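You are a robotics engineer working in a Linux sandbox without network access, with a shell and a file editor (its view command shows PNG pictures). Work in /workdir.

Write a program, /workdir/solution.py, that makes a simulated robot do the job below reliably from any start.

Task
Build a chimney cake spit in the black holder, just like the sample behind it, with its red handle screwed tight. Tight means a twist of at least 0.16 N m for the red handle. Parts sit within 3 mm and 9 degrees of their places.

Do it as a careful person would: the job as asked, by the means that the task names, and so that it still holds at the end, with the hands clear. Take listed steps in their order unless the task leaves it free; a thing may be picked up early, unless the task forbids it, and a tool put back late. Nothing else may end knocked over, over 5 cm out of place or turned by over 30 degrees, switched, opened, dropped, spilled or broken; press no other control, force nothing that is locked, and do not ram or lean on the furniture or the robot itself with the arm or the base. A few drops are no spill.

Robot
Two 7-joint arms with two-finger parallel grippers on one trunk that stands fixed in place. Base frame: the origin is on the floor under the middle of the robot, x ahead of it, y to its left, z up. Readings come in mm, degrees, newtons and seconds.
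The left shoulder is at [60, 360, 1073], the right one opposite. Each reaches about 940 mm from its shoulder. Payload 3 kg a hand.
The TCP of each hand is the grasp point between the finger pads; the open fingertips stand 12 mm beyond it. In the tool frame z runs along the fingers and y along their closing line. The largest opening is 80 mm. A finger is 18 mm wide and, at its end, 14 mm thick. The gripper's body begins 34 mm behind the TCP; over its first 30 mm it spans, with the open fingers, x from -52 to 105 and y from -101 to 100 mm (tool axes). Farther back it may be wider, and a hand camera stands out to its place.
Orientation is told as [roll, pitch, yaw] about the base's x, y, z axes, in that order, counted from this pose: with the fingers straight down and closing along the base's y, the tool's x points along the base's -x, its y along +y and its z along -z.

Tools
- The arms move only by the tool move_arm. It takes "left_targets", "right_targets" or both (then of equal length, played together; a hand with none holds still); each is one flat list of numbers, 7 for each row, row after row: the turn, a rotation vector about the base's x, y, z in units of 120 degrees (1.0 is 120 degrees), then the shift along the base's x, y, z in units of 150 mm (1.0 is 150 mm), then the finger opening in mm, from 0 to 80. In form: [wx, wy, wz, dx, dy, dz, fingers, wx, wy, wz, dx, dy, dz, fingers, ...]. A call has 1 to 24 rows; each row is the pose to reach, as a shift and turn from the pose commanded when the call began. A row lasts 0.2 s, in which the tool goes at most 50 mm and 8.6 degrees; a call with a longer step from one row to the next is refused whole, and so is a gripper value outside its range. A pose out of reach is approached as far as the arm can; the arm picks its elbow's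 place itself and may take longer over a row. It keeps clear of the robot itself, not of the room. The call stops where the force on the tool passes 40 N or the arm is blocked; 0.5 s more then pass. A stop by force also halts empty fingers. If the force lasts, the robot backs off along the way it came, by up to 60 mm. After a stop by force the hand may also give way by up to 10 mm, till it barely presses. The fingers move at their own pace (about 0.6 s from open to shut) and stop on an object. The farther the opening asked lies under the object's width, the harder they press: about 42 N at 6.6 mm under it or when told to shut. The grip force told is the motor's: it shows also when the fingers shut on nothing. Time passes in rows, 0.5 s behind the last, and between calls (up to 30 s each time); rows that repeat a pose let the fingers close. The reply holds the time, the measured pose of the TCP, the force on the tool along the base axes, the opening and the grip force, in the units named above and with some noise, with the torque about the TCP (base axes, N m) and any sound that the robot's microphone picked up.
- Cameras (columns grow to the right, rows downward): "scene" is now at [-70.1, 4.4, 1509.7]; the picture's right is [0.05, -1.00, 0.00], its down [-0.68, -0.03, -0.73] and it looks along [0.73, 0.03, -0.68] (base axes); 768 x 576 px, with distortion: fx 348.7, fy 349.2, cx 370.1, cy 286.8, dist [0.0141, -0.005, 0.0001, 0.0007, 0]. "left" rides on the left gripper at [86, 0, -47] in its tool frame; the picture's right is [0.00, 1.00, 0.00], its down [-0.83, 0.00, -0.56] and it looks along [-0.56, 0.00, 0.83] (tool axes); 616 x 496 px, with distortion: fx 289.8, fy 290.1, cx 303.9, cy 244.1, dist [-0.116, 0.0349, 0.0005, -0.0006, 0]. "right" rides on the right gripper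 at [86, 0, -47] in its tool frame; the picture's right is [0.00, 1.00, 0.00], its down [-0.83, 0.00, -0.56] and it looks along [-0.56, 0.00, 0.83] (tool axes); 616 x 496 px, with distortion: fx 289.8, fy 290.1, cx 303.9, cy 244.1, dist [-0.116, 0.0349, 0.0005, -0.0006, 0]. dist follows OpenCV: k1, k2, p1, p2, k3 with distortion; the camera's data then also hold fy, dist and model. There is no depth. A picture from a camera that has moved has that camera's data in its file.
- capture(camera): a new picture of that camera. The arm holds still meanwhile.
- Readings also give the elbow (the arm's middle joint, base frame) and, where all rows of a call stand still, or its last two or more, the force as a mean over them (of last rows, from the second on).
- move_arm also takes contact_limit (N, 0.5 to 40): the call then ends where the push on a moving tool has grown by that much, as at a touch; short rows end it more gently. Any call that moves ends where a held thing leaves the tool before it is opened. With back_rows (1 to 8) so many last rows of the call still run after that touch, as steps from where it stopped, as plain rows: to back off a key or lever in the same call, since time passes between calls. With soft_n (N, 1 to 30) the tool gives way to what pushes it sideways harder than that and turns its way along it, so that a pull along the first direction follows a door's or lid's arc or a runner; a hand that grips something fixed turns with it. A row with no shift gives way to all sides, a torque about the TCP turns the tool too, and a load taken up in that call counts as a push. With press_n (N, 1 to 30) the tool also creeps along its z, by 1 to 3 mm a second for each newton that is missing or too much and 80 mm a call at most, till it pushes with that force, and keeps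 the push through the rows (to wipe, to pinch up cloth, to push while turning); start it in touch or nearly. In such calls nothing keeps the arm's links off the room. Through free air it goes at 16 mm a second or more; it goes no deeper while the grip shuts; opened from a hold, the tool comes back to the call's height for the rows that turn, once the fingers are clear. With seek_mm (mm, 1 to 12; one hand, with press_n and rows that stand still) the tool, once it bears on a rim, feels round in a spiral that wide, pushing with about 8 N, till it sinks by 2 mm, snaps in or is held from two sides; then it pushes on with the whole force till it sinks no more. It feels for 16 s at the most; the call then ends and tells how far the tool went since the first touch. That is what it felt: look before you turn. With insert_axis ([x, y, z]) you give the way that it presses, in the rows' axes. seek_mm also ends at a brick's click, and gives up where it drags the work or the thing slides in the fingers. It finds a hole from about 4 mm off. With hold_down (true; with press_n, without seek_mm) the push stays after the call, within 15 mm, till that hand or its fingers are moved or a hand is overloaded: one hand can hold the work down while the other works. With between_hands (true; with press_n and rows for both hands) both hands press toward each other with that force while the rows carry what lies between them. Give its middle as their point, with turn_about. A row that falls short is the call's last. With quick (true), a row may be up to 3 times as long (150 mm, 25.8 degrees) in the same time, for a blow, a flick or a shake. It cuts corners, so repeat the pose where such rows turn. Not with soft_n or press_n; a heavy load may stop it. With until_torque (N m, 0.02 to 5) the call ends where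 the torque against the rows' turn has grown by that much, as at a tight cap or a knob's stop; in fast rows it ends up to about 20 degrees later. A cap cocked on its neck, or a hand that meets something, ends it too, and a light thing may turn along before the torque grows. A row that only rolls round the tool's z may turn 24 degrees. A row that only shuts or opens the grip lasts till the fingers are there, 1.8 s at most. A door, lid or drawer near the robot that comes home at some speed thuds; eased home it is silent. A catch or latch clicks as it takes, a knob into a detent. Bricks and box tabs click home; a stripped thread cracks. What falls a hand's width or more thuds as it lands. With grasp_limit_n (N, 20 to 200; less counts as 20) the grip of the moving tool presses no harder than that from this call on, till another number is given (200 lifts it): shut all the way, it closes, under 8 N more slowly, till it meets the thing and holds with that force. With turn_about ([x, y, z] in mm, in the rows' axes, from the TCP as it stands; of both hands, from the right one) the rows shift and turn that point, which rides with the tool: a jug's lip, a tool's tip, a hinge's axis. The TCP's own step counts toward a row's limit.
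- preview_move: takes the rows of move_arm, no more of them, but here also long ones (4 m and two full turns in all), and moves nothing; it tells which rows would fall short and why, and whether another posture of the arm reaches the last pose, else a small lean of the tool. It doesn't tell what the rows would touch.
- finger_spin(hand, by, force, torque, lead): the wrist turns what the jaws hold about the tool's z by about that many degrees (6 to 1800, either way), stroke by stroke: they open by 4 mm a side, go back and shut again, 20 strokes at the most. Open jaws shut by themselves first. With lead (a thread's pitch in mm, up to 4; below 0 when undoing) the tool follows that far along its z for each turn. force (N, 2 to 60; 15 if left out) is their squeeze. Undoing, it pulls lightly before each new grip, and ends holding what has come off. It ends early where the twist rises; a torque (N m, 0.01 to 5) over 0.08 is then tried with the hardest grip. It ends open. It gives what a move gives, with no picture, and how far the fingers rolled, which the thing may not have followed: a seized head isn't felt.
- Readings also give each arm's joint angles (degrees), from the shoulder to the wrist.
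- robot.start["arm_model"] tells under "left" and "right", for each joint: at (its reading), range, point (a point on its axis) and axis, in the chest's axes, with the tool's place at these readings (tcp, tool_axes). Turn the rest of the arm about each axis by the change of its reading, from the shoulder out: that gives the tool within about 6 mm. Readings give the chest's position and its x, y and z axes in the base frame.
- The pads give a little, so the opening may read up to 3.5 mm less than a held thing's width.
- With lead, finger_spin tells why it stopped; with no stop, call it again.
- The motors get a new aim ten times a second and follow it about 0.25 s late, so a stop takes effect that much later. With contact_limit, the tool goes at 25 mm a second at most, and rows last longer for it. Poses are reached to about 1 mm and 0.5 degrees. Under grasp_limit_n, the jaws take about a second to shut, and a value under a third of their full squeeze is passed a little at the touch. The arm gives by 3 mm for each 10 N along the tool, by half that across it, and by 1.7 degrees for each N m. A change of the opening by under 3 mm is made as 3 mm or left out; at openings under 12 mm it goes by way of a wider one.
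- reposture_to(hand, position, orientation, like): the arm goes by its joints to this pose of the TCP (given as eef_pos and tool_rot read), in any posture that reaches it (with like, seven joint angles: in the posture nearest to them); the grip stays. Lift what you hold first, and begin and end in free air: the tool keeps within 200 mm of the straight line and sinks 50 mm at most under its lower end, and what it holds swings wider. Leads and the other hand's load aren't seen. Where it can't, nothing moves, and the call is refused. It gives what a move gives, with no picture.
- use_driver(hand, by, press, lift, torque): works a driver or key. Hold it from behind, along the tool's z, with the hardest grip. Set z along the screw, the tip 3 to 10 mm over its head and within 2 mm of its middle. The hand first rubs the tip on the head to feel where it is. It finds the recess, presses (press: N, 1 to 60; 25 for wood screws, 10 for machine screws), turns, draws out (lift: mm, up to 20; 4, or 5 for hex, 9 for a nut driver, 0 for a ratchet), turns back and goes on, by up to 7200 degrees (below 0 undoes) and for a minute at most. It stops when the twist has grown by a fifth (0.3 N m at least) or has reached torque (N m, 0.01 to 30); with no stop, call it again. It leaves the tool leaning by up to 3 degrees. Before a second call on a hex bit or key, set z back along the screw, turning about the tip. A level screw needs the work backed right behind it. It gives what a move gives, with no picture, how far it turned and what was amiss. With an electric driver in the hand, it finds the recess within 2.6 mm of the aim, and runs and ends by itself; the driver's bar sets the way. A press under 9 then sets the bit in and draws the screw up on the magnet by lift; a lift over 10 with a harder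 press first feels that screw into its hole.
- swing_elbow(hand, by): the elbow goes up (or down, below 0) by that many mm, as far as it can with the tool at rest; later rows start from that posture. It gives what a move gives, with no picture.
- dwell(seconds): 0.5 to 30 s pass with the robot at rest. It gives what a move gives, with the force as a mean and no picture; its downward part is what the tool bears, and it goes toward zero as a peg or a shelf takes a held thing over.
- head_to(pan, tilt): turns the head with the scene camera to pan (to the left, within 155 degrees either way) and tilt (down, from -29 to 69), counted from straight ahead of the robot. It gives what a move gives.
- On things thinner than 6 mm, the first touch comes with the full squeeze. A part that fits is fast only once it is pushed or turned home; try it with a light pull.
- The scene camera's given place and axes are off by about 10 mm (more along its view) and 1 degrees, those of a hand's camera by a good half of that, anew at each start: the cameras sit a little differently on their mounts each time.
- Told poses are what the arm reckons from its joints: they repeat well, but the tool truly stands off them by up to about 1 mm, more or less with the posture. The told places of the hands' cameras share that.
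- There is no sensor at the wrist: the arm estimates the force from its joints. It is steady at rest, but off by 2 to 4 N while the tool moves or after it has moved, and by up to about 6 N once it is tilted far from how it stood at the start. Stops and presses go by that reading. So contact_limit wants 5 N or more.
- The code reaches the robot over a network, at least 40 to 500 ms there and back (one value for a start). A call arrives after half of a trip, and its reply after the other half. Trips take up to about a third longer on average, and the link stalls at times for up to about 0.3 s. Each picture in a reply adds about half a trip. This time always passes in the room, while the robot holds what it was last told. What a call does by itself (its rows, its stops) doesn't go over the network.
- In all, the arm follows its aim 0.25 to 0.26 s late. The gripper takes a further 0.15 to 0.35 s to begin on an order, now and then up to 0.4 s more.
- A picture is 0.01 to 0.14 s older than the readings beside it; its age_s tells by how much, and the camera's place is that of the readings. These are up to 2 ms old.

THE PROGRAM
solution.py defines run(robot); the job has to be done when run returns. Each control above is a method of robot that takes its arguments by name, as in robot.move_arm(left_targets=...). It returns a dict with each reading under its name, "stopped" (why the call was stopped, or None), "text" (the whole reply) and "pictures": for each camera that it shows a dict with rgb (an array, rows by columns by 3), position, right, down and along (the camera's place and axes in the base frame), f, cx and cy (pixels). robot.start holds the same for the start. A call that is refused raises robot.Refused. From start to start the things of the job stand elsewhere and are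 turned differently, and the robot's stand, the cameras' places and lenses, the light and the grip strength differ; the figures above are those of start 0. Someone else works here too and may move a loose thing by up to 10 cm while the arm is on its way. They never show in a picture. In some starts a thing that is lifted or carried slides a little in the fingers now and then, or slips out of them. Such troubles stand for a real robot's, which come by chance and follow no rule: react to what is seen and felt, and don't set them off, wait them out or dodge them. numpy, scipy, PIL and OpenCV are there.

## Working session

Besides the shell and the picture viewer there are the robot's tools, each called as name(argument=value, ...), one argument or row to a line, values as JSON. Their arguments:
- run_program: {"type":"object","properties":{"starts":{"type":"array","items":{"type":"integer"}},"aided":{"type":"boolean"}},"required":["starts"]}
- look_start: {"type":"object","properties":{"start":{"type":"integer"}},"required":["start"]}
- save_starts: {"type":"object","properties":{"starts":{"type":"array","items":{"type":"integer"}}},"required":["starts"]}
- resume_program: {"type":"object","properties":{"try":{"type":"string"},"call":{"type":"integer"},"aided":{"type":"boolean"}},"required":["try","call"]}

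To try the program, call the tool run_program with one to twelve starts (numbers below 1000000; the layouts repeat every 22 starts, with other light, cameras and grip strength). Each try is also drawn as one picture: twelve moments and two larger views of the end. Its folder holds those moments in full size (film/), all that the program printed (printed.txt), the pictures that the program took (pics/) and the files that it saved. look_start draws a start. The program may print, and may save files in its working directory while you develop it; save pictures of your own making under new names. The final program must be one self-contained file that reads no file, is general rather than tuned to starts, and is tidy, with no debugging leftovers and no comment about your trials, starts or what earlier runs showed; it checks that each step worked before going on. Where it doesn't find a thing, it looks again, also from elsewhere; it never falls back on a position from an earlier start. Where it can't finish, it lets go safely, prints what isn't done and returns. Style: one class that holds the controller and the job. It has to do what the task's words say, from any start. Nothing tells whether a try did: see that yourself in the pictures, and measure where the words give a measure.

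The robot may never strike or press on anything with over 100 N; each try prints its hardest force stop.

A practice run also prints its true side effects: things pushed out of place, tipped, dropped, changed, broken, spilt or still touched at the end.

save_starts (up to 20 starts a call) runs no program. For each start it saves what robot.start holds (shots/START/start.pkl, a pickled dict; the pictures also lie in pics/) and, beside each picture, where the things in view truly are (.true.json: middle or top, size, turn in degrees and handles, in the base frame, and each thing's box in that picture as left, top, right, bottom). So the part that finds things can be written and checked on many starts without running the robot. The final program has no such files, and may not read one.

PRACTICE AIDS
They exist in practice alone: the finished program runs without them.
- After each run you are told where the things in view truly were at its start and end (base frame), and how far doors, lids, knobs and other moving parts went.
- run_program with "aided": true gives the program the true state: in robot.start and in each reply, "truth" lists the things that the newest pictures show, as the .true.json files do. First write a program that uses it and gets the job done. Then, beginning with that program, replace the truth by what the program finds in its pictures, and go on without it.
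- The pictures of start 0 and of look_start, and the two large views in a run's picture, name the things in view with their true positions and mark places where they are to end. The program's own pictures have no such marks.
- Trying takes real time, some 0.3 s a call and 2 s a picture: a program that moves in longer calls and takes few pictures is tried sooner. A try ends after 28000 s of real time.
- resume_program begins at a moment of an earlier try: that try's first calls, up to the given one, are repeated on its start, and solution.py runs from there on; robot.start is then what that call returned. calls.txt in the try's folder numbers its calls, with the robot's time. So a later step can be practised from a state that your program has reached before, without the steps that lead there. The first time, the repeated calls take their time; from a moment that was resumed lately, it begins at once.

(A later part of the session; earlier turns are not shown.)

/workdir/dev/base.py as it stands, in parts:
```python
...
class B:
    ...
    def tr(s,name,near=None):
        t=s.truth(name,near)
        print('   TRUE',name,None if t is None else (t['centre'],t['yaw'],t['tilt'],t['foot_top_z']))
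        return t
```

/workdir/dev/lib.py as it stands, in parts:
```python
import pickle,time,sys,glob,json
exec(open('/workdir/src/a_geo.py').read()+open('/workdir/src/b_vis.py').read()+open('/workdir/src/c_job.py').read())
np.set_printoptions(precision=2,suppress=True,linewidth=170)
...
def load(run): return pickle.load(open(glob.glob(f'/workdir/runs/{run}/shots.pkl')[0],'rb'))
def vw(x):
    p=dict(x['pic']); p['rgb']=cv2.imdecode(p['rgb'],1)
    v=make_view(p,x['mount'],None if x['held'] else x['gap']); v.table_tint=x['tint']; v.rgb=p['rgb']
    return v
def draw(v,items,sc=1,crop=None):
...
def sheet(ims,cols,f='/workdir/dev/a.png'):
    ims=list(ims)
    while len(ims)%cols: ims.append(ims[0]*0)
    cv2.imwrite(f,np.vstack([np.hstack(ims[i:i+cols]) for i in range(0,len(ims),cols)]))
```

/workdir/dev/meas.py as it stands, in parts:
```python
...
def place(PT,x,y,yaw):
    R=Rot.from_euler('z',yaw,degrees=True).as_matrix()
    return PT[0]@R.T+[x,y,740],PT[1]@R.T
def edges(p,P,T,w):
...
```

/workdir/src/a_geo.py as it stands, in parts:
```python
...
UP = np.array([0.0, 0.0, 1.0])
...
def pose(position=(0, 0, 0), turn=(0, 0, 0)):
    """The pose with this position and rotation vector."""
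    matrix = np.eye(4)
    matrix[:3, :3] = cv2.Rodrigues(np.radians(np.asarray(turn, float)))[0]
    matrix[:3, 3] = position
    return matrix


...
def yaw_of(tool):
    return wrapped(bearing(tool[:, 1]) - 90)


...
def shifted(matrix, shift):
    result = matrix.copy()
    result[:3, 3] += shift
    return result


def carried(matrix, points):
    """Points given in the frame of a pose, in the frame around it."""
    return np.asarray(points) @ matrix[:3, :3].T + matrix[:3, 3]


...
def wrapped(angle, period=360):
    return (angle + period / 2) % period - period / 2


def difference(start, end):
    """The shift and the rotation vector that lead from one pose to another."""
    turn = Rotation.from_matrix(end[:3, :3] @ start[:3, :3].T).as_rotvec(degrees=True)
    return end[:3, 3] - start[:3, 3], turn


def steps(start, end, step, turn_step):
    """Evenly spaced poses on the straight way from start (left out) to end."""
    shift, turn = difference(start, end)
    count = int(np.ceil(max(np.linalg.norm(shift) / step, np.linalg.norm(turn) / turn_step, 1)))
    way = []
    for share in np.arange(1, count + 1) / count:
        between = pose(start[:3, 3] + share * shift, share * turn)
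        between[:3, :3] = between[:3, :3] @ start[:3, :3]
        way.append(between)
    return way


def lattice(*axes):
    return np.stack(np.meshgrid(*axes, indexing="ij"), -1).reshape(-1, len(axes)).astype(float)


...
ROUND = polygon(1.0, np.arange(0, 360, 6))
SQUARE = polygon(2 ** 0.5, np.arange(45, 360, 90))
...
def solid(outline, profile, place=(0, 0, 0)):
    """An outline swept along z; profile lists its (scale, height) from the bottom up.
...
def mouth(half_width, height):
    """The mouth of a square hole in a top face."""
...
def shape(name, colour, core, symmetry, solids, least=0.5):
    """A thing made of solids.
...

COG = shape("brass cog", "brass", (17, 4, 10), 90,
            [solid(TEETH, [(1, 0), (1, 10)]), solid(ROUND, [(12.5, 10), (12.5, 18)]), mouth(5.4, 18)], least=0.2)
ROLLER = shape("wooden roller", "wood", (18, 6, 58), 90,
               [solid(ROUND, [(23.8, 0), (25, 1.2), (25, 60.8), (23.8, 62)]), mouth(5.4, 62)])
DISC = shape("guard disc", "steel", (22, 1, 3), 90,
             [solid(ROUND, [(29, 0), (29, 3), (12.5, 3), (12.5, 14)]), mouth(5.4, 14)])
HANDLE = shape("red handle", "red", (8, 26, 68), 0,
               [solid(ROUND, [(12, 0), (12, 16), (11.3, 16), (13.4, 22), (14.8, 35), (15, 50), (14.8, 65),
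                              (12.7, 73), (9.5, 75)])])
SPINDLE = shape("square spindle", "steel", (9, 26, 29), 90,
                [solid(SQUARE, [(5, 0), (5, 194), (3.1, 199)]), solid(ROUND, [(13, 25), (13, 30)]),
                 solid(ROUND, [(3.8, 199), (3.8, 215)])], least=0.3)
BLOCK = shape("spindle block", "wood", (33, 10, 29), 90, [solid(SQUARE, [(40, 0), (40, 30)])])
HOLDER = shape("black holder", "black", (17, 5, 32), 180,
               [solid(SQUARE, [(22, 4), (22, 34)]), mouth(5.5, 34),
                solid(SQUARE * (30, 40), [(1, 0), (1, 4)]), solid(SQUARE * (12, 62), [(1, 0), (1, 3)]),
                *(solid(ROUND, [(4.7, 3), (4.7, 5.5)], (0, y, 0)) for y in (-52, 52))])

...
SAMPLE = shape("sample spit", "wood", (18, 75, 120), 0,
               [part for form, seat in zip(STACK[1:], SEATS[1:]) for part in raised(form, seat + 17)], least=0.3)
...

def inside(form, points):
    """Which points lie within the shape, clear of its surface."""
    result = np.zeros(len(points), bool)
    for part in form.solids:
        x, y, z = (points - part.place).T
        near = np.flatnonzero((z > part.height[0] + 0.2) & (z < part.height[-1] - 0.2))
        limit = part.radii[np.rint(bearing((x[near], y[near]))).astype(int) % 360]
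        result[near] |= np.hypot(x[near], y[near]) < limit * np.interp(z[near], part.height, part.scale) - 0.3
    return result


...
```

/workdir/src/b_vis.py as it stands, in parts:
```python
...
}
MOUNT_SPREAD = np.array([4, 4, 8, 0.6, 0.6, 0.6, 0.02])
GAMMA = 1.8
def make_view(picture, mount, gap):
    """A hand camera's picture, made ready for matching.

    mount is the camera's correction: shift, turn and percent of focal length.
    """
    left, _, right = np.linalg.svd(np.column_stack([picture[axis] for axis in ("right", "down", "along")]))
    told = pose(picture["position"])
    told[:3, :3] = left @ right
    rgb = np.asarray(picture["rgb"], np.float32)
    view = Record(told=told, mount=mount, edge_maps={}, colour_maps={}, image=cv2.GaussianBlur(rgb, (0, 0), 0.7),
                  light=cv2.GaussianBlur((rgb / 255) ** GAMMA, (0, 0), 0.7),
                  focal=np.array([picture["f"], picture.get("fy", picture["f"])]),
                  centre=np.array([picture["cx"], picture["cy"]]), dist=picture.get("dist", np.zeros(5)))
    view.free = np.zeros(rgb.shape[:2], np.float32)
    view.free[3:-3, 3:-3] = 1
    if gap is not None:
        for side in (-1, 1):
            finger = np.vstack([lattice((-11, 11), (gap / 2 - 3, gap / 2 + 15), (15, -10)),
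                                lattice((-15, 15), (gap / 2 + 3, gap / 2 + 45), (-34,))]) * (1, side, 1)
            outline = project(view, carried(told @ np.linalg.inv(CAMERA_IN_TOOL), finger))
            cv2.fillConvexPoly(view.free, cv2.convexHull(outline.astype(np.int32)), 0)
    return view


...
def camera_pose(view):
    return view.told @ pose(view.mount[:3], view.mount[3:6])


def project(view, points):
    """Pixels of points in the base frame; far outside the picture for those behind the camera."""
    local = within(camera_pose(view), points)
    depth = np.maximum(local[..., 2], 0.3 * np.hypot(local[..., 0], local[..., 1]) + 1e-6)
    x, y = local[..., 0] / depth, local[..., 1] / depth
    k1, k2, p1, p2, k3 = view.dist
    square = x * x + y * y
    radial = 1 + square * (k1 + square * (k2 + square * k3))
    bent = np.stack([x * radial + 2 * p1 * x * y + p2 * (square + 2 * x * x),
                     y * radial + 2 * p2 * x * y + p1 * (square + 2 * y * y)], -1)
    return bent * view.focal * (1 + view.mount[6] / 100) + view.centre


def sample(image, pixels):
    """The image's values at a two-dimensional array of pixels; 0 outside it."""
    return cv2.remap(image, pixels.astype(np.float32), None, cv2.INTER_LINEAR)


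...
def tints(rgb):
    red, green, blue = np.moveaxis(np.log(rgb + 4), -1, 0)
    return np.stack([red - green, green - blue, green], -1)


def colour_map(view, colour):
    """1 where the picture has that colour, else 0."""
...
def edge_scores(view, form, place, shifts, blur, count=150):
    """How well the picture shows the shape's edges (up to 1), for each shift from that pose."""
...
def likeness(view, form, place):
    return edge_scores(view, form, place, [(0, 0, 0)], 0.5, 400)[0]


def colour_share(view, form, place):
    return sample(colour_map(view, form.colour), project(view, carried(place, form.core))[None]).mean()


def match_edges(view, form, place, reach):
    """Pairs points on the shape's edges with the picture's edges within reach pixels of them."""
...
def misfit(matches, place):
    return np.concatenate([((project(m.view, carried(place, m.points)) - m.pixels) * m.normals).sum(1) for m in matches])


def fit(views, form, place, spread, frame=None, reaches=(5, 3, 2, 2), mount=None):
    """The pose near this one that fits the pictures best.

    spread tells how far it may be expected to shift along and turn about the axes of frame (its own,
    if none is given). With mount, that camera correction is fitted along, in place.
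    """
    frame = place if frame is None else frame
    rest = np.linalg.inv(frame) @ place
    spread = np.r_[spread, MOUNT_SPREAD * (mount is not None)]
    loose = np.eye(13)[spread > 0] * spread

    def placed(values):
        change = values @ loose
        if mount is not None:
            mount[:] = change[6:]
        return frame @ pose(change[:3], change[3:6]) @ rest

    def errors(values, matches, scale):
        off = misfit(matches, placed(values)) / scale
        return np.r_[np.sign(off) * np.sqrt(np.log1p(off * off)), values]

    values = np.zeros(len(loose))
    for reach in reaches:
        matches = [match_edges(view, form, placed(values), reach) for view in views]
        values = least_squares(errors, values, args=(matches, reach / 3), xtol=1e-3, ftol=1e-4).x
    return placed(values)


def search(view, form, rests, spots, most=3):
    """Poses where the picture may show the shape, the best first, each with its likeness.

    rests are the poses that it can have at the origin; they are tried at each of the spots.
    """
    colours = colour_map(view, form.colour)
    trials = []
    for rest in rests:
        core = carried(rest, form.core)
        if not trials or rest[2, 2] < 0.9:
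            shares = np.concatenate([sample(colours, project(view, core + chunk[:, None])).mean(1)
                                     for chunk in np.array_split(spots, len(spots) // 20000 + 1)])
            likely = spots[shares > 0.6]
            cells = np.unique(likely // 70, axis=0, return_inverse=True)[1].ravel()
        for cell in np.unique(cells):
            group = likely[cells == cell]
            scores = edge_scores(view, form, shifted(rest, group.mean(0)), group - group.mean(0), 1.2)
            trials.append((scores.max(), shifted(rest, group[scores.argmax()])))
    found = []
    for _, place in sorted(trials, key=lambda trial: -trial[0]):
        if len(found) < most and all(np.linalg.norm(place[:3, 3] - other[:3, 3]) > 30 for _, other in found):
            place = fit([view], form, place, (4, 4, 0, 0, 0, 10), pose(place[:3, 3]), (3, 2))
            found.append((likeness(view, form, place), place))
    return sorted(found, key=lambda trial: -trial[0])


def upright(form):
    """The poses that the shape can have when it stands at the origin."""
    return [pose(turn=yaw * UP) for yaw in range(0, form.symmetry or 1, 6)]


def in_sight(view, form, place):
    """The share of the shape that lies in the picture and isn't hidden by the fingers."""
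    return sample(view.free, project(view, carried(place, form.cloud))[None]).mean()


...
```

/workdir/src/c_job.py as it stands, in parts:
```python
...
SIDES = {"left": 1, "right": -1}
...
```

run_program(
  starts=[0,2,3,4,5,6,7,8],
  aided=true,
)

```text
start 0: the program ran to its end; ended at 213 s after 110 calls; force stops 0; side effects: none; picture: runs/021_start0/film.png
truly, at the start (base frame, mm): square spindle middle [877.0, -105.0, 852.0], turned -75.0 degrees; brass cog middle [677.0, 128.0, 749.0], turned -91.0 degrees; wooden roller middle [776.0, 144.0, 771.0], turned -106.0 degrees; guard disc middle [723.0, -177.0, 747.0], turned -41.0 degrees; wooden roller middle [803.0, 225.0, 771.0], turned -124.0 degrees; guard disc middle [708.0, 265.0, 747.0], turned -126.0 degrees; red handle middle [645.0, -254.0, 777.0], turned -97.0 degrees
truly, at the end (base frame, mm): square spindle middle [770.0, 0.0, 856.0], turned -94.0 degrees; brass cog middle [770.0, 0.0, 788.0], turned -89.0 degrees; wooden roller middle [776.0, 144.0, 771.0], turned -106.0 degrees; guard disc middle [723.0, -177.0, 747.0], turned -41.0 degrees; wooden roller middle [771.0, 0.0, 828.0], turned -95.0 degrees; guard disc middle [665.0, 293.0, 747.0], turned -126.0 degrees; red handle middle [645.0, -254.0, 777.0], turned -97.0 degrees
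  97.0   !! moved None
 205.1   !! ERROR the fingers missed the guard disc in thread:guard disc>pick:guard disc
 213.3 !! after []
clock 213.3 feels 13

start 2: the program ran to its end; ended at 45 s after 20 calls; force stops 0; side effects: none; picture: runs/021_start2/film.png
truly, at the start (base frame, mm): square spindle middle [914.0, -185.0, 852.0], turned -113.0 degrees; brass cog middle [671.0, 90.0, 749.0], turned -62.0 degrees; wooden roller middle [809.0, 108.0, 771.0], turned -56.0 degrees; guard disc middle [721.0, -208.0, 747.0], turned -49.0 degrees; wooden roller middle [792.0, 209.0, 771.0], turned -85.0 degrees; guard disc middle [601.0, 205.0, 747.0], turned -98.0 degrees; red handle middle [603.0, -166.0, 777.0], turned -120.0 degrees; sample spit middle [952.0, 241.0, 886.0], turned -118.0 degrees
truly, at the end (base frame, mm): square spindle middle [914.0, -185.0, 852.0], turned -113.0 degrees; brass cog middle [671.0, 90.0, 749.0], turned -62.0 degrees; wooden roller middle [809.0, 108.0, 771.0], turned -56.0 degrees; guard disc middle [721.0, -208.0, 747.0], turned -49.0 degrees; wooden roller middle [792.0, 209.0, 771.0], turned -85.0 degrees; guard disc middle [601.0, 205.0, 747.0], turned -98.0 degrees; red handle middle [603.0, -166.0, 777.0], turned -120.0 degrees; sample spit middle [952.0, 241.0, 886.0], turned -118.0 degrees
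  35.3  !! ERROR the holder could not be measured in calibrate:
  44.6 !! after []
clock 44.6 feels 0

start 3: the program ran to its end; ended at 79 s after 33 calls; force stops 0; side effects: none; picture: runs/021_start3/film.png
truly, at the start (base frame, mm): square spindle middle [895.0, -130.0, 852.0], turned -119.0 degrees; brass cog middle [633.0, 85.0, 749.0], turned -99.0 degrees; wooden roller middle [823.0, 136.0, 771.0], turned -43.0 degrees; guard disc middle [755.0, -139.0, 747.0], turned -87.0 degrees; wooden roller middle [851.0, 234.0, 771.0], turned -150.0 degrees; guard disc middle [651.0, 227.0, 747.0], turned -81.0 degrees; red handle middle [718.0, -276.0, 777.0], turned -101.0 degrees
truly, at the end (base frame, mm): square spindle middle [895.0, -130.0, 852.0], turned -119.0 degrees; brass cog middle [633.0, 85.0, 749.0], turned -99.0 degrees; wooden roller middle [823.0, 136.0, 771.0], turned -43.0 degrees; guard disc middle [755.0, -139.0, 747.0], turned -87.0 degrees; wooden roller middle [851.0, 234.0, 771.0], turned -150.0 degrees; guard disc middle [651.0, 227.0, 747.0], turned -81.0 degrees; red handle middle [718.0, -276.0, 777.0], turned -101.0 degrees; spindle block middle [895.0, -130.0, 755.0], turned -119.0 degrees
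  68.5  !! ERROR the holder could not be measured in calibrate:
  78.5 !! after []
clock 78.5 feels 0

start 4: the program ran to its end; ended at 172 s after 78 calls; force stops 0; side effects: none; picture: runs/021_start4/film.png
truly, at the start (base frame, mm): square spindle middle [847.0, -123.0, 852.0], turned -85.0 degrees; brass cog middle [716.0, 65.0, 749.0], turned -73.0 degrees; wooden roller middle [782.0, 175.0, 771.0], turned -50.0 degrees; guard disc middle [678.0, -30.0, 747.0], turned -45.0 degrees; wooden roller middle [755.0, 276.0, 771.0], turned -148.0 degrees; guard disc middle [671.0, 165.0, 747.0], turned -107.0 degrees; red handle middle [619.0, -247.0, 777.0], turned -74.0 degrees; sample spit middle [995.0, 148.0, 886.0], turned -54.0 degrees; spindle block middle [847.0, -123.0, 755.0], turned -85.0 degrees
truly, at the end (base frame, mm): square spindle middle [770.0, -1.0, 856.0], turned -90.0 degrees; brass cog middle [716.0, 84.0, 749.0], turned -68.0 degrees; wooden roller middle [782.0, 175.0, 771.0], turned -50.0 degrees; guard disc middle [678.0, -30.0, 747.0], turned -45.0 degrees; wooden roller middle [755.0, 276.0, 771.0], turned -148.0 degrees; guard disc middle [671.0, 165.0, 747.0], turned -107.0 degrees; red handle middle [619.0, -247.0, 777.0], turned -74.0 degrees; sample spit middle [995.0, 148.0, 886.0], turned -54.0 degrees
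  84.9   !! slid 0.71 0.44 slide [14.1 -0.   9.5] [-0.  -0.3 -0. ] squa at [771.1  -1.3 779. ] err [-0.6 -0.  -0.5] yaw -0 tilt 0/0 NOM  [-0.7 -0.  16.6] yaw -0 tilt 0/0
 146.4   !! moved None
 163.7   !! ERROR stopped in row 5 (left hand): the held thing left the tool; the commanded pose is now the measured one in thread:brass cog>pick:brass cog
 171.7 !! after []
clock 171.7 feels 4

start 5: the program ran to its end; ended at 73 s after 33 calls; force stops 0; side effects: none; picture: runs/021_start5/film.png
truly, at the start (base frame, mm): square spindle middle [815.0, -220.0, 852.0], turned -76.0 degrees; brass cog middle [732.0, 130.0, 749.0], turned -78.0 degrees; wooden roller middle [844.0, 138.0, 771.0], turned -44.0 degrees; guard disc middle [614.0, -84.0, 747.0], turned -67.0 degrees; wooden roller middle [850.0, 280.0, 771.0], turned -117.0 degrees; guard disc middle [713.0, 259.0, 747.0], turned -108.0 degrees; red handle middle [717.0, -200.0, 777.0], turned -74.0 degrees; spindle block middle [815.0, -220.0, 755.0], turned -76.0 degrees
truly, at the end (base frame, mm): square spindle middle [815.0, -220.0, 852.0], turned -76.0 degrees; brass cog middle [732.0, 130.0, 749.0], turned -78.0 degrees; wooden roller middle [844.0, 138.0, 771.0], turned -44.0 degrees; guard disc middle [614.0, -84.0, 747.0], turned -67.0 degrees; wooden roller middle [850.0, 280.0, 771.0], turned -117.0 degrees; guard disc middle [713.0, 259.0, 747.0], turned -108.0 degrees; red handle middle [717.0, -200.0, 777.0], turned -74.0 degrees; spindle block middle [815.0, -220.0, 755.0], turned -76.0 degrees
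  63.7  !! ERROR the holder could not be measured in calibrate:
  73.1 !! after []
clock 73.1 feels 0

start 6: the program ran to its end; ended at 147 s after 63 calls; force stops 0; side effects: none; picture: runs/021_start6/film.png
truly, at the start (base frame, mm): square spindle middle [809.0, -239.0, 852.0], turned -102.0 degrees; brass cog middle [684.0, 16.0, 749.0], turned -89.0 degrees; wooden roller middle [836.0, 159.0, 771.0], turned -60.0 degrees; guard disc middle [691.0, -194.0, 747.0], turned -29.0 degrees; wooden roller middle [743.0, 293.0, 771.0], turned -152.0 degrees; guard disc middle [620.0, 253.0, 747.0], turned -125.0 degrees; red handle middle [644.0, -305.0, 777.0], turned -103.0 degrees; spindle block middle [809.0, -239.0, 755.0], turned -102.0 degrees; sample spit middle [937.0, 70.0, 886.0], turned -88.0 degrees
truly, at the end (base frame, mm): square spindle middle [770.0, 0.0, 856.0], turned -90.0 degrees; brass cog middle [687.0, -55.0, 749.0], turned -91.0 degrees; wooden roller middle [836.0, 159.0, 771.0], turned -60.0 degrees; guard disc middle [691.0, -194.0, 747.0], turned -29.0 degrees; wooden roller middle [743.0, 293.0, 771.0], turned -152.0 degrees; guard disc middle [620.0, 253.0, 747.0], turned -125.0 degrees; red handle middle [644.0, -305.0, 777.0], turned -103.0 degrees; sample spit middle [937.0, 70.0, 886.0], turned -88.0 degrees
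 137.3   !! ERROR the fingers missed the brass cog in thread:brass cog>pick:brass cog
 145.7 !! after []
clock 145.7 feels 5

start 7: the program ran to its end; ended at 44 s after 20 calls; force stops 0; side effects: none; picture: runs/021_start7/film.png
truly, at the start (base frame, mm): square spindle middle [824.0, -181.0, 852.0], turned -109.0 degrees; brass cog middle [641.0, 60.0, 749.0], turned -85.0 degrees; wooden roller middle [776.0, 126.0, 771.0], turned -71.0 degrees; guard disc middle [654.0, -89.0, 747.0], turned -29.0 degrees; wooden roller middle [883.0, 257.0, 771.0], turned -93.0 degrees; guard disc middle [705.0, 243.0, 747.0], turned -131.0 degrees; red handle middle [730.0, -183.0, 777.0], turned -92.0 degrees; spindle block middle [824.0, -181.0, 755.0], turned -109.0 degrees; sample spit middle [966.0, 116.0, 886.0], turned -120.0 degrees
truly, at the end (base frame, mm): square spindle middle [824.0, -181.0, 852.0], turned -109.0 degrees; brass cog middle [641.0, 60.0, 749.0], turned -85.0 degrees; wooden roller middle [776.0, 126.0, 771.0], turned -71.0 degrees; guard disc middle [654.0, -89.0, 747.0], turned -29.0 degrees; wooden roller middle [883.0, 257.0, 771.0], turned -93.0 degrees; guard disc middle [705.0, 243.0, 747.0], turned -131.0 degrees; red handle middle [730.0, -183.0, 777.0], turned -92.0 degrees; sample spit middle [966.0, 116.0, 886.0], turned -120.0 degrees
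  34.8  !! ERROR the holder could not be measured in calibrate:
  43.8 !! after []
clock 43.8 feels 0

start 8: the program ran to its end; ended at 541 s after 271 calls; force stops 0; side effects: none; picture: runs/021_start8/film.png
truly, at the start (base frame, mm): square spindle middle [898.0, -204.0, 852.0], turned -113.0 degrees; brass cog middle [658.0, 61.0, 749.0], turned -58.0 degrees; wooden roller middle [755.0, 131.0, 771.0], turned -104.0 degrees; guard disc middle [700.0, -182.0, 747.0], turned -65.0 degrees; wooden roller middle [760.0, 300.0, 771.0], turned -154.0 degrees; guard disc middle [613.0, 252.0, 747.0], turned -125.0 degrees; red handle middle [748.0, -309.0, 777.0], turned -121.0 degrees
truly, at the end (base frame, mm): square spindle middle [770.0, 0.0, 856.0], turned -91.0 degrees; brass cog middle [770.0, 0.0, 788.0], turned -2.0 degrees; wooden roller middle [770.0, 0.0, 828.0], turned -91.0 degrees; guard disc middle [770.0, 0.0, 942.0], turned -3.0 degrees; wooden roller middle [770.0, 0.0, 904.0], turned -180.0 degrees; guard disc middle [770.0, 0.0, 866.0], turned 179.0 degrees; red handle middle [770.0, 0.0, 987.0], turned -95.0 degrees
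 108.0   !! moved None
clock 540.9 feels 25
```

```bash
cd /workdir; grep -v "stock" runs/021_start4/log.txt | tail -62 | cut -c1-200 | grep -v "travel\|pic "; cat > dev/t6.py <<'E'
exec(open('dev/lib.py').read())
ims=[]
for r in (2,3,5,7):
    S=load(f'021_start{r}')
    X=[x for x in S if x['tag'][0].startswith('calib')][-5:]
    V=[vw(x) for x in X]; p=pose((770,0,740))
    print(r,X[0]['mount'],np.array([likeness(v,HOLDER,p) for v in V]),[x['tool'][:3,3].round() for x in X])
    if r in(2,3): ims+=[cv2.resize(draw(v,[(HOLDER,p)]),None,fx=.6,fy=.6,interpolation=cv2.INTER_AREA) for v in V]
sheet(ims,5)
E
python3 dev/t6.py
```

```text
  82.5  engage right 25 0.90
  84.9   sense_grip right
  84.9   !! slid 0.71 0.44 slide [14.1 -0.   9.5] [-0.  -0.3 -0. ] squa at [771.1  -1.3 779. ] err [-0.6 -0.  -0.5] yaw -0 tilt 0/0 NOM  [-0.7 -0.  16.6] yaw -0 tilt 0/0
  87.8   feel right [770.   -0.7 900.9] y-0 l56
  90.3     -> feel 0.00
  90.3    -> engage [0. 0. 0.]
  90.3  slide_down right -1 [0. 0. 0.]
  90.3   feel right [770.   -0.7 880.9] y-0 l56
  92.3     -> feel 0.00
  92.3  release right
  95.3 height_on_spit right square spindle 0
  97.1   -> height_on_spit -0.50
  97.1 thread right brass cog 30.00
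  97.1  pick right brass cog 30.00
  97.1   survey right right 610 160 0
  99.6   survey right left 610 160 0
 106.9   survey left left 660 330 -25
 111.7   survey left right 660 330 -25
 118.8   survey right right 560 60 30
 123.4   survey right left 560 60 30
 137.6   survey left left 700 120 0
 143.7   plan left brass cog 30.00
 143.7     -> left cost 13.9 [715.9  65.5 765.6] y-5 l20 turn 0
 146.4   close_look left brass cog
 146.4   !! moved None
 146.4   plan left brass cog 30.00
 146.4     -> left cost 14.9 [715.7  65.4 765.6] y-13 l30 turn 0
 152.5   close_look left brass cog
 152.5     -> bras at [716.   65.8 740.1] err [-0.   0.8  0.1] yaw 1 tilt 0/0
 158.7   feel left [716.   65.8 765.6] y-12 l30
 160.5     -> feel 0.00
 163.7   stop stopped in row 5 (left hand): the held thing left the tool; the commanded pose is now the measured one [700.2  69.7 835.5] y-12 l30 [-1.3, 0.5, 2.8] [-0.08, -0.08, 0.12]
 163.7   !! ERROR stopped in row 5 (left hand): the held thing left the tool; the commanded pose is now the measured one in thread:brass cog>pick:brass cog
 163.7 survey left left
 171.7 !! after []
2 [ 2.75 -5.53 -4.57 -0.91  0.74 -0.28  0.  ] [0.01 0.04 0.01 0.04 0.07] [array([708.,  -2., 938.]), array([762.,  -1., 844.]), array([748.,   7., 832.]), array([737.,  -6., 847.]), array([772.,  10., 857.])]
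3 [-3.19 10.71 -2.73 -0.61  0.33 -0.62 -0.  ] [0.61 0.39 0.39 0.51 0.55] [array([710.,   0., 938.]), array([758.,   4., 850.]), array([765.,  -4., 828.]), array([737.,   5., 847.]), array([770.,  -1., 856.])]
5 [ 6.99 -1.33  4.95  0.15  0.74  0.36  0.  ] [0.47 0.33 0.32 0.28 0.25] [array([709.,   0., 937.]), array([765.,  -5., 858.]), array([764.,  -3., 838.]), array([732.,   5., 851.]), array([769.,  -3., 856.])]
7 [  1.81  10.93 -17.78   1.62   0.44  -0.55   0.  ] [ 0.2   0.08 -0.   -0.04  0.08] [array([710.,  -7., 938.]), array([761.,  -4., 865.]), array([765.,   2., 846.]), array([739.,  -5., 867.]), array([769.,  12., 884.])]
```

View /workdir/dev/a.png

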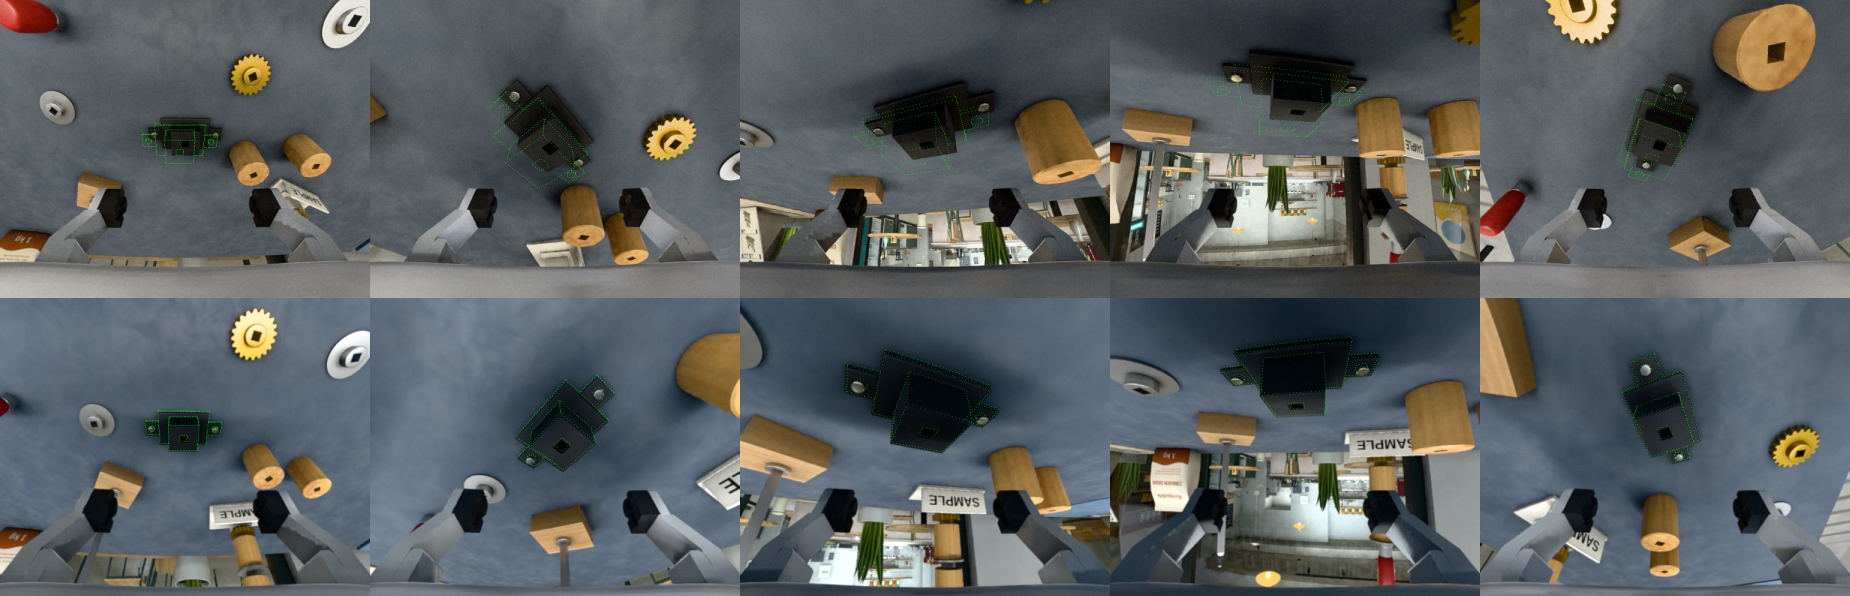

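```bash
cd /workdir && cat > dev/ed.py <<'E'
class F:
    def __init__(s,f): s.f='/workdir/'+f; s.s=open(s.f).read()
    def __enter__(s): return s
    def __exit__(s,t,*a):
        if t is None: open(s.f,'w').write(s.s)
    def __call__(s,a,b):
        assert s.s.count(a)==1,(a,s.s.count(a)); s.s=s.s.replace(a,b)
    def span(s,a,z,b):
        assert s.s.count(a)==1,(a,s.s.count(a)); i=s.s.index(a); j=s.s.index(z,i+1) if z else len(s.s); s.s=s.s[:i]+b+s.s[j:]
E
python3 - <<'E'
exec(open('dev/ed.py').read())
with F('src/b_vis.py') as f:
    f("reaches=(5, 3, 2, 2), mount=None):","reaches=(5, 3, 2, 2), mount=None, matches=None):")
    f("that camera correction is fitted along, in place.\n","that camera correction is fitted along, in place.\n    The edges are matched anew for each of the reaches, except where first matches are given.\n")
    f("""        matches = [match_edges(view, form, placed(values), reach) for view in views]
        values = least_squares(errors, values, args=(matches, reach / 3), xtol=1e-3, ftol=1e-4).x
""","""        pairs = matches or [match_edges(view, form, placed(values), reach) for view in views]
        values = least_squares(errors, values, args=(pairs, reach / 3), xtol=1e-3, ftol=1e-4).x
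        matches = None
""")
    f("""    def errors(values, matches, scale):
        off = misfit(matches,""","""    def errors(values, pairs, scale):
        off = misfit(pairs,""")
    f("def upright(form):",'''def loose_match(view, form, place):
    """Matches the shape's edges in a picture whose camera may be off by a few centimetres."""
    shifts = lattice(np.arange(-27, 28, 1.5), np.arange(-27, 28, 1.5), np.arange(-32, 33, 4)) @ view.told[:3, :3].T
    scores = edge_scores(view, form, place, shifts, 1.5)
    fits = [fit([view], form, shifted(place, shifts[index]), (3, 3, 3, 1, 1, 2)) for index in np.argsort(-scores)[:4]]
    return match_edges(view, form, max(fits, key=lambda trial: likeness(view, form, trial)), 2)


def upright(form):''')
E
cat > dev/t6.py <<'E'
exec(open('dev/lib.py').read())
D=[]
for r in (0,2,3,4,5,6,7,8):
    S=load(f'021_start{r}')
    for h in SIDES:
        X=[x for x in S if x['tag'][0].startswith('calib') and x['hand']==h]
        if not X: continue
        m=X[0]['mount']; m[:]=0; V=[vw(x) for x in X]; p=pose((775,-5,740)); t=time.time()
        M=[loose_match(v,HOLDER,p) for v in V]; out=[]
        for fs in (.02,.5):
            MOUNT_SPREAD[6]=fs
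            q=fit(V,HOLDER,p,(10,10,10,0,0,5),reaches=(20,3,2,2),mount=m,matches=M); out+=[q[:3,3]-(770,0,740),m[[2,6]]]
        print(r,h,*out,np.array([likeness(v,HOLDER,q) for v in V]),round(time.time()-t,1))
E
python3 dev/t6.py
```

```text
0 left [0.15 0.32 0.86] [-8.92  0.  ] [0.15 0.31 0.79] [-9.2   0.19] [0.76 0.72 0.76 0.76 0.75] 3.8
0 right [ 0.33 -0.31  0.4 ] [-0.76  0.  ] [ 0.34 -0.32  0.27] [-1.52  0.54] [0.65 0.63 0.65 0.68 0.59] 3.2
2 left [-0.58 -0.81 -0.22] [-10.58   0.  ] [-0.58 -0.8  -0.32] [-11.38   0.52] [0.73 0.64 0.66 0.7  0.63] 3.3
3 left [-0.27 -0.02  0.1 ] [-1.18  0.  ] [-0.28 -0.03 -0.03] [-2.05  0.62] [0.71 0.69 0.72 0.73 0.68] 3.1
3 right [-0.14 -0.62  0.21] [-0.29  0.  ] [-0.15 -0.62  0.18] [-1.3   0.76] [0.7  0.69 0.69 0.73 0.67] 2.5
4 left [-0.03 -0.19  0.01] [1.56 0.  ] [-0.02 -0.16 -0.12] [0.77 0.61] [0.62 0.48 0.65 0.68 0.43] 2.7
4 right [ 0.1  -0.69  0.11] [8.31 0.  ] [ 0.1  -0.7   0.05] [7.95 0.29] [0.62 0.52 0.63 0.67 0.49] 2.9
5 left [-0.39  0.03 -0.6 ] [-8.26  0.  ] [-0.4   0.03 -0.69] [-9.18  0.64] [0.69 0.55 0.69 0.76 0.56] 3.1
5 right [0.02 0.03 0.05] [5.16 0.  ] [0.01 0.03 0.03] [4.95 0.16] [0.67 0.51 0.7  0.71 0.58] 2.8
6 left [-0.11 -0.09  1.32] [4.94 0.  ] [-0.11 -0.09  1.27] [4.5  0.32] [0.71 0.68 0.72 0.73 0.68] 2.7
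6 right [-0.08  0.01 -0.48] [5.07 0.01] [-0.09  0.   -0.63] [4.02 0.82] [0.77 0.65 0.74 0.73 0.67] 3.3
7 left [ 0.27 -0.05 -0.3 ] [18.8  0. ] [ 0.28 -0.04 -0.33] [18.81  0.  ] [0.63 0.46 0.63 0.61 0.48] 3.5
8 left [ 0.17 -2.06 -1.32] [6.88 0.01] [ 0.19 -2.06 -1.52] [5.6  0.94] [0.75 0.63 0.6  0.71 0.6 ] 2.5
8 right [-0.05 -0.52  0.91] [-6.35  0.  ] [-0.03 -0.53  0.77] [-7.24  0.59] [0.67 0.59 0.59 0.62 0.6 ] 3.3
```

```bash
cd /workdir && cat > dev/t7.py <<'E'
exec(open('dev/lib.py').read())
D=[]
def H(d):
    return shape("black holder", "black", (17, 5, 32), 180,[solid(SQUARE*(d[0],d[1]), [(1, d[5]), (1, d[2])]), mouth(d[12], d[2]),
                solid(SQUARE * (d[3], d[4]), [(1, 0), (1, d[5])]), solid(SQUARE * (d[6], d[7]), [(1, 0), (1, d[8])]),
                *(solid(ROUND, [(d[9], d[8]), (d[9], d[10])], (0, y, 0)) for y in (-d[11], d[11]))])
d=np.array([22,22,34,30,40,4,12,62,3,4.7,5.5,52,5.5])
for r in (0,2,3,4,5,6,7,8):
    S=load(f'021_start{r}')
    for h in SIDES:
        X=[x for x in S if x['tag'][0].startswith('calib') and x['hand']==h]
        if not X: continue
        m=X[0]['mount']; m[:]=0; V=[vw(x) for x in X]; p=pose((775,-5,740))
        MOUNT_SPREAD[6]=.5
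        q=fit(V,HOLDER,p,(10,10,10,0,0,5),reaches=(20,3,2,2),mount=m,matches=[loose_match(v,HOLDER,p) for v in V])
        for v in V: D.append((v,fit([v],HOLDER,q,(.2,.2,.2,.1,.1,.1),reaches=(2,))))
def cost(d):
    f=H(d); return np.mean(np.log1p((np.concatenate([misfit([match_edges(v,f,q,2)],q) for v,q in D])/.7)**2))
for it in range(2):
    for i in range(len(d)):
        e=np.eye(len(d))[i]*.25; a,b,c=cost(d-e),cost(d),cost(d+e)
        d=d+e*np.clip((a-c)/max(2*(a+c-2*b),1e-9),-3,3)
    print(d,cost(d))
E
python3 dev/t7.py
```

```text
[21.9  21.9  33.25 29.94 39.98  4.14 12.09 62.36  3.23  4.51  6.25 52.35  5.71] 0.307481933929876
[21.99 21.98 33.87 29.96 39.86  4.18 12.03 62.21  3.28  4.62  6.11 52.35  5.78] 0.27544964987085163
```

```bash
cd /workdir && python3 - <<'E'
exec(open('dev/ed.py').read())
with F('src/a_geo.py') as f:
    f("mouth(5.5, 34)","mouth(5.7, 34)"); f("SQUARE * (12, 62), [(1, 0), (1, 3)]","SQUARE * (12, 62.2), [(1, 0), (1, 3.2)]")
    f("[(4.7, 3), (4.7, 5.5)], (0, y, 0)) for y in (-52, 52)","[(4.6, 3.2), (4.6, 6.1)], (0, y, 0)) for y in (-52.3, 52.3)")
    f.span("def steps(start","def lattice",'''def steps(start, end, step, turn_step, middle_yaw):
    """Evenly spaced tool poses on the straight way from start (left out) to end.

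    The yaw keeps within half a turn of middle_yaw, so that the wrist goes round the way it can.
    """
    first, last = (wrapped(yaw_of(tool) - middle_yaw) for tool in (start, end))
    shift = end[:3, 3] - start[:3, 3]
    tilt = difference(start, pose(turn=(first - last) * UP) @ end)[1]
    turn = np.linalg.norm(tilt + (last - first) * UP)
    count = int(np.ceil(max(np.linalg.norm(shift) / step, turn / turn_step, 1)))
    return [pose(start[:3, 3] + share * shift, share * (last - first) * UP) @ pose(turn=share * tilt)
            @ shifted(start, -start[:3, 3]) for share in np.arange(1, count + 1) / count]


''')
    f('shape("square spindle", "steel", (9, 26, 29)','shape("square spindle", "steel", (1, 45, 170)')
    f('"brass", (17, 4, 10)','"brass", (20, 6, 10)')
    f("mouth(5.4, 18)], least=0.2)\n","mouth(5.4, 18)], least=0.25)\n")
    f("def inside(form",'''def middle(form, place):
    return carried(place, form.height / 2 * UP)


def is_upright(place):
    return place[2, 2] > 0.8


def upright_poses(form):
    """The poses in which the shape stands at the origin."""
    return [pose(turn=yaw * UP) for yaw in range(0, form.symmetry or 1, 6)]


def fallen_poses(form):
    """The other poses in which a part can lie on the table, with its middle over the origin."""
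    tilt, height, yaws = {COG.name: (180, 9, range(0, 90, 3)), DISC.name: (180, 7, range(0, 90, 6)),
                          ROLLER.name: (90, 25, range(0, 180, 6)), HANDLE.name: (90, 15, range(0, 360, 6)),
                          SPINDLE.name: (92.8, 9.2, range(0, 360, 2))}[form.name]
    return [pose(height * UP, yaw * UP) @ pose(turn=(0, tilt, 0)) @ pose(-form.height / 2 * UP) for yaw in yaws]


def inside(form''')
with F('src/b_vis.py') as f:
    f("[4, 4, 8, 0.6, 0.6, 0.6, 0.02]","[4, 4, 8, 0.6, 0.6, 0.6]")
    f(" * (1 + view.mount[6] / 100)","")
    f("shift, turn and percent of focal length","a shift and a rotation vector in its own frame")
    f("np.eye(13)","np.eye(12)")
    f.span("def upright(form):","def in_sight","")
    f.span("def search(view","def loose_match",'''def search(view, form, rests, spots, most):
    """Up to so many poses at which the picture shows the shape, the best first.

    rests are the poses that it can have at the origin; they are tried at each of the spots.
    """
    colours = colour_map(view, form.colour)
    plain = Record(solids=form.solids[1:], edges=form.edges[len(form.solids[0].edges):]) if form is COG else form

    def coloured(candidates, points, share):
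        return np.vstack([chunk[sample(colours, project(view, points + chunk[:, None])).mean(1) > share]
                          for chunk in np.array_split(candidates, 4) if len(chunk)] + [np.zeros((0, 3))])

    if abs(rests[0][2, 2]) < 0.5:
        spots = coloured(spots, middle(form, rests[0])[None], 0.5)
    else:
        spots = coloured(spots, carried(rests[0], form.core), 0.5)
    trials = []
    for rest in rests:
        likely = coloured(spots, carried(rest, form.core), 0.6)
        cells = likely // 80 @ (1, 1000, 0)
        for cell in np.unique(cells):
            group = likely[cells == cell]
            scores = edge_scores(view, plain, shifted(rest, group.mean(0)), group - group.mean(0), 1.2)
            trials.append((scores.max(), shifted(rest, group[scores.argmax()])))
    found = []
    for _, place in sorted(trials, key=lambda trial: -trial[0]):
        if len(found) < most + 2 and all(np.linalg.norm(middle(form, place) - middle(form, other)) > 30 for _, other in found):
            place = fit([view], plain, place, (4, 4, 0, 0, 0, 10), pose(middle(form, place)), (3, 2))
            found.append((likeness(view, plain, place), place))
    DEBUG.append((form.name,[(round(a,2),b[:2,3].round()) for a,b in found]))
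    return [place for score, place in sorted(found, key=lambda trial: -trial[0]) if score > form.least][:most]

DEBUG=[]

''')
E
cat > dev/t8.py <<'E'
exec(open('dev/lib.py').read())
import collections
P=collections.defaultdict(list);N=collections.defaultdict(list);T=collections.defaultdict(list)
spots=lattice(np.arange(520, 1120, 3), np.arange(-480, 480, 3), [740])
for run in sys.argv[1:]:
    for i,x in enumerate(load(run)):
        if x['tag'][-1].split(':')[0] not in('survey','close_look'): continue
        v=vw(x)
        for f in (COG,DISC,ROLLER,HANDLE,BLOCK,SAMPLE):
            if f is SAMPLE and x['built']: continue
            if f is COG and len(x['built'])>1: continue
            t=time.time(); search(v,f,upright_poses(f),spots,2); T[f.name].append(time.time()-t); F=DEBUG[-1][1]
            tr=[t for t in x['truth'] if t['name']==f.name and t['foot_top_z'][0]<742]
            for t in tr:
                p=pose([*t['centre'][:2],740],t['yaw']*UP)
                if in_sight(v,f,p)>(.9 if f is not SAMPLE else .5): P[f.name].append((max([a for a,b in F if np.linalg.norm(b-p[:2,3])<8]+[0]),run,i))
                if f is BLOCK and in_sight(v,f,p)>.9:
                    q=fit([v],SPINDLE,shifted(p,5*UP),(1,1,0,0,0,0),reaches=(3,2))
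                    (N if x['built'] else P)['spindle'].append((round(likeness(v,SPINDLE,q),2),run,i))
            for a,b in F:
                if all(np.linalg.norm(b-t['centre'][:2])>8 for t in tr) and (f is SAMPLE or in_sight(v,f,pose([*b,740]))>.9): N[f.name].append((a,run,i,b))
fm=lambda L:' '.join('%.2f(%s#%d%s)'%(l[0],l[1].replace('_start','s'),l[2],l[3] if len(l)>3 else '') for l in L)
for k in P: print(k,len(P[k]),'t %.2f'%np.mean(T[k] or [0]),'med %.2f'%np.median([p[0] for p in P[k]]),'\n  POS',fm(sorted(P[k])[:6]),'\n  NEG',fm(sorted(N[k],key=lambda n:-n[0])[:5]))
E
sed -i "s/make_view(p,x\['mount'\],/make_view(p,x['mount'][:6],/" dev/lib.py; python3 dev/t8.py 021_start0 021_start4 021_start6 021_start8 020_start1
```

```text
brass cog 38 t 0.31 med 0.42 
  POS 0.00(020s1#11) 0.00(021s0#1) 0.00(021s4#13) 0.00(021s4#19) 0.00(021s4#20) 0.22(021s4#22) 
  NEG 0.60(020s1#16[1122.  273.]) 0.43(020s1#11[980. 271.]) 0.42(021s4#13[1034.  180.]) 0.42(020s1#1[980. 271.]) 0.39(021s8#7[1032.  -30.])
guard disc 86 t 1.08 med 0.74 
  POS 0.44(021s0#22) 0.59(021s0#13) 0.60(021s0#21) 0.60(021s0#26) 0.62(021s0#1) 0.64(021s0#27) 
  NEG 0.55(021s4#25[1103. -433.]) 0.47(021s4#24[1113. -414.]) 0.47(020s1#28[1108. -429.]) 0.45(021s4#25[1109. -414.]) 0.45(020s1#36[1102. -429.])
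wooden roller 83 t 0.67 med 0.82 
  POS 0.00(020s1#15) 0.69(021s0#1) 0.69(021s0#13) 0.69(021s0#21) 0.69(021s0#22) 0.74(021s4#7) 
  NEG 0.78(020s1#15[794. 292.]) 0.54(020s1#19[1036.  316.]) 0.52(021s8#37[1096.   22.]) 0.51(021s8#29[1093.  -52.]) 0.51(021s8#41[1096.   22.])
red handle 34 t 0.17 med 0.72 
  POS 0.51(020s1#28) 0.53(020s1#35) 0.57(020s1#24) 0.59(020s1#0) 0.59(021s0#22) 0.60(020s1#6) 
  NEG 0.53(021s0#26[ 649. -323.]) 0.53(021s8#22[ 756. -381.]) 0.50(021s0#22[ 643. -274.]) 0.49(020s1#27[ 744. -237.]) 0.48(020s1#23[ 745. -239.])
spindle block 35 t 0.50 med 0.85 
  POS 0.00(020s1#28) 0.00(021s0#22) 0.61(021s0#17) 0.66(021s8#22) 0.68(021s4#23) 0.78(020s1#11) 
  NEG 0.88(020s1#23[ 823. -135.]) 0.88(020s1#35[ 823. -135.]) 0.87(020s1#31[ 823. -134.]) 0.87(020s1#39[ 824. -135.]) 0.86(020s1#0[ 824. -135.])
spindle 15 t 0.00 med 0.47 
  POS 0.40(021s4#13) 0.42(020s1#1) 0.42(021s0#13) 0.43(020s1#11) 0.43(021s0#1) 0.44(021s4#1) 
  NEG 0.08(020s1#36) 0.05(021s0#22) 0.05(021s8#22) 0.05(020s1#28) 0.04(021s0#17)
sample spit 7 t 0.22 med 0.63 
  POS 0.59(021s4#7) 0.60(021s4#0) 0.62(021s6#0) 0.63(020s1#0) 0.64(020s1#6) 0.66(021s6#7) 
  NEG 0.65(021s8#13[991.  -6.]) 0.63(021s8#7[989.  -8.]) 0.62(020s1#1[943. 227.]) 0.61(021s0#7[1059.  102.]) 0.61(021s8#0[989.  -8.])
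```

```bash
cd /workdir && cat > dev/t9.py <<'E'
exec(open('dev/lib.py').read())
ims=[];R=[]
RO=shape("c","brass",(20,6,10),90,[solid(ROUND,[(26.3,0),(26.3,10)]),*COG.solids[1:]])
HUB=shape("c","brass",(20,6,10),90,COG.solids[1:])
for run in '021_start0 021_start4 021_start6 021_start8 020_start1 021_start2 021_start3 021_start5'.split():
    for i,x in enumerate(load(run)):
        if x['tag'][-1].split(':')[0] not in('survey','close_look') or len(x['built'])>1: continue
        v=vw(x)
        for t in x['truth']:
            p=pose([*t['centre'][:2],740],t['yaw']*UP)
            if t['name']==COG.name and in_sight(v,COG,p)>.9:
                sh=lattice(np.arange(-12,13),np.arange(-12,13),[0]); p=shifted(p,sh[edge_scores(v,RO,p,sh,1.2).argmax()]) if run[-1] in '235' else p
                p=fit([v],COG,p,(2,2,0,0,0,1),reaches=(3,2))
                tt=np.median(sample(tints(v.image)-v.table_tint,project(v,carried(p,COG.core))[None])[0],0)
                r=[np.linalg.norm(camera_pose(v)[:3,3]-p[:3,3]),colour_share(v,COG,p),*tt,likeness(v,COG,p),likeness(v,HUB,p),*[edge_scores(v,RO,p,[(0,0,0)],b,400)[0] for b in(.5,1.2,2.5)]]
                R.append(r)
                if r[1]<.7: print(run,i,np.array(r)); ims.append(draw(v,[(HUB,p)],3,200))
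R=np.array(R)
for m in (R[:,0]<250,R[:,0]>250): print(np.percentile(R[m],[0,10,50,100],axis=0))
sheet(ims[:16],8)
E
python3 dev/t9.py
```

```text
[[184.54   1.     0.4    2.43  -0.45   0.42   0.39   0.26   0.37   0.6 ]
 [188.5    1.     0.4    2.45  -0.36   0.43   0.43   0.26   0.38   0.6 ]
 [192.89   1.     0.44   2.57  -0.15   0.49   0.51   0.31   0.42   0.63]
 [199.43   1.     0.45   2.85   0.2    0.52   0.58   0.36   0.45   0.69]]
[[375.95   1.     0.35   1.55  -0.17   0.07   0.26   0.41   0.54   0.56]
 [388.55   1.     0.35   1.93  -0.1    0.15   0.33   0.44   0.6    0.63]
 [426.78   1.     0.39   2.45   0.03   0.22   0.43   0.52   0.65   0.69]
 [569.75   1.     0.47   2.68   0.43   0.32   0.67   0.66   0.75   0.76]]Traceback (most recent call last):
  File "/workdir/dev/t9.py", line 20, in <module>
    sheet(ims[:16],8)
    ~~~~~^^^^^^^^^^^^
  File "<string>", line 23, in sheet
    return _nx.concatenate(arrs, 0, dtype=dtype, casting=casting)
           ~~~~~~~~~~~~~~~^^^^^^^^^^^^^^^^^^^^^^^^^^^^^^^^^^^^^^^
ValueError: need at least one array to concatenate
```

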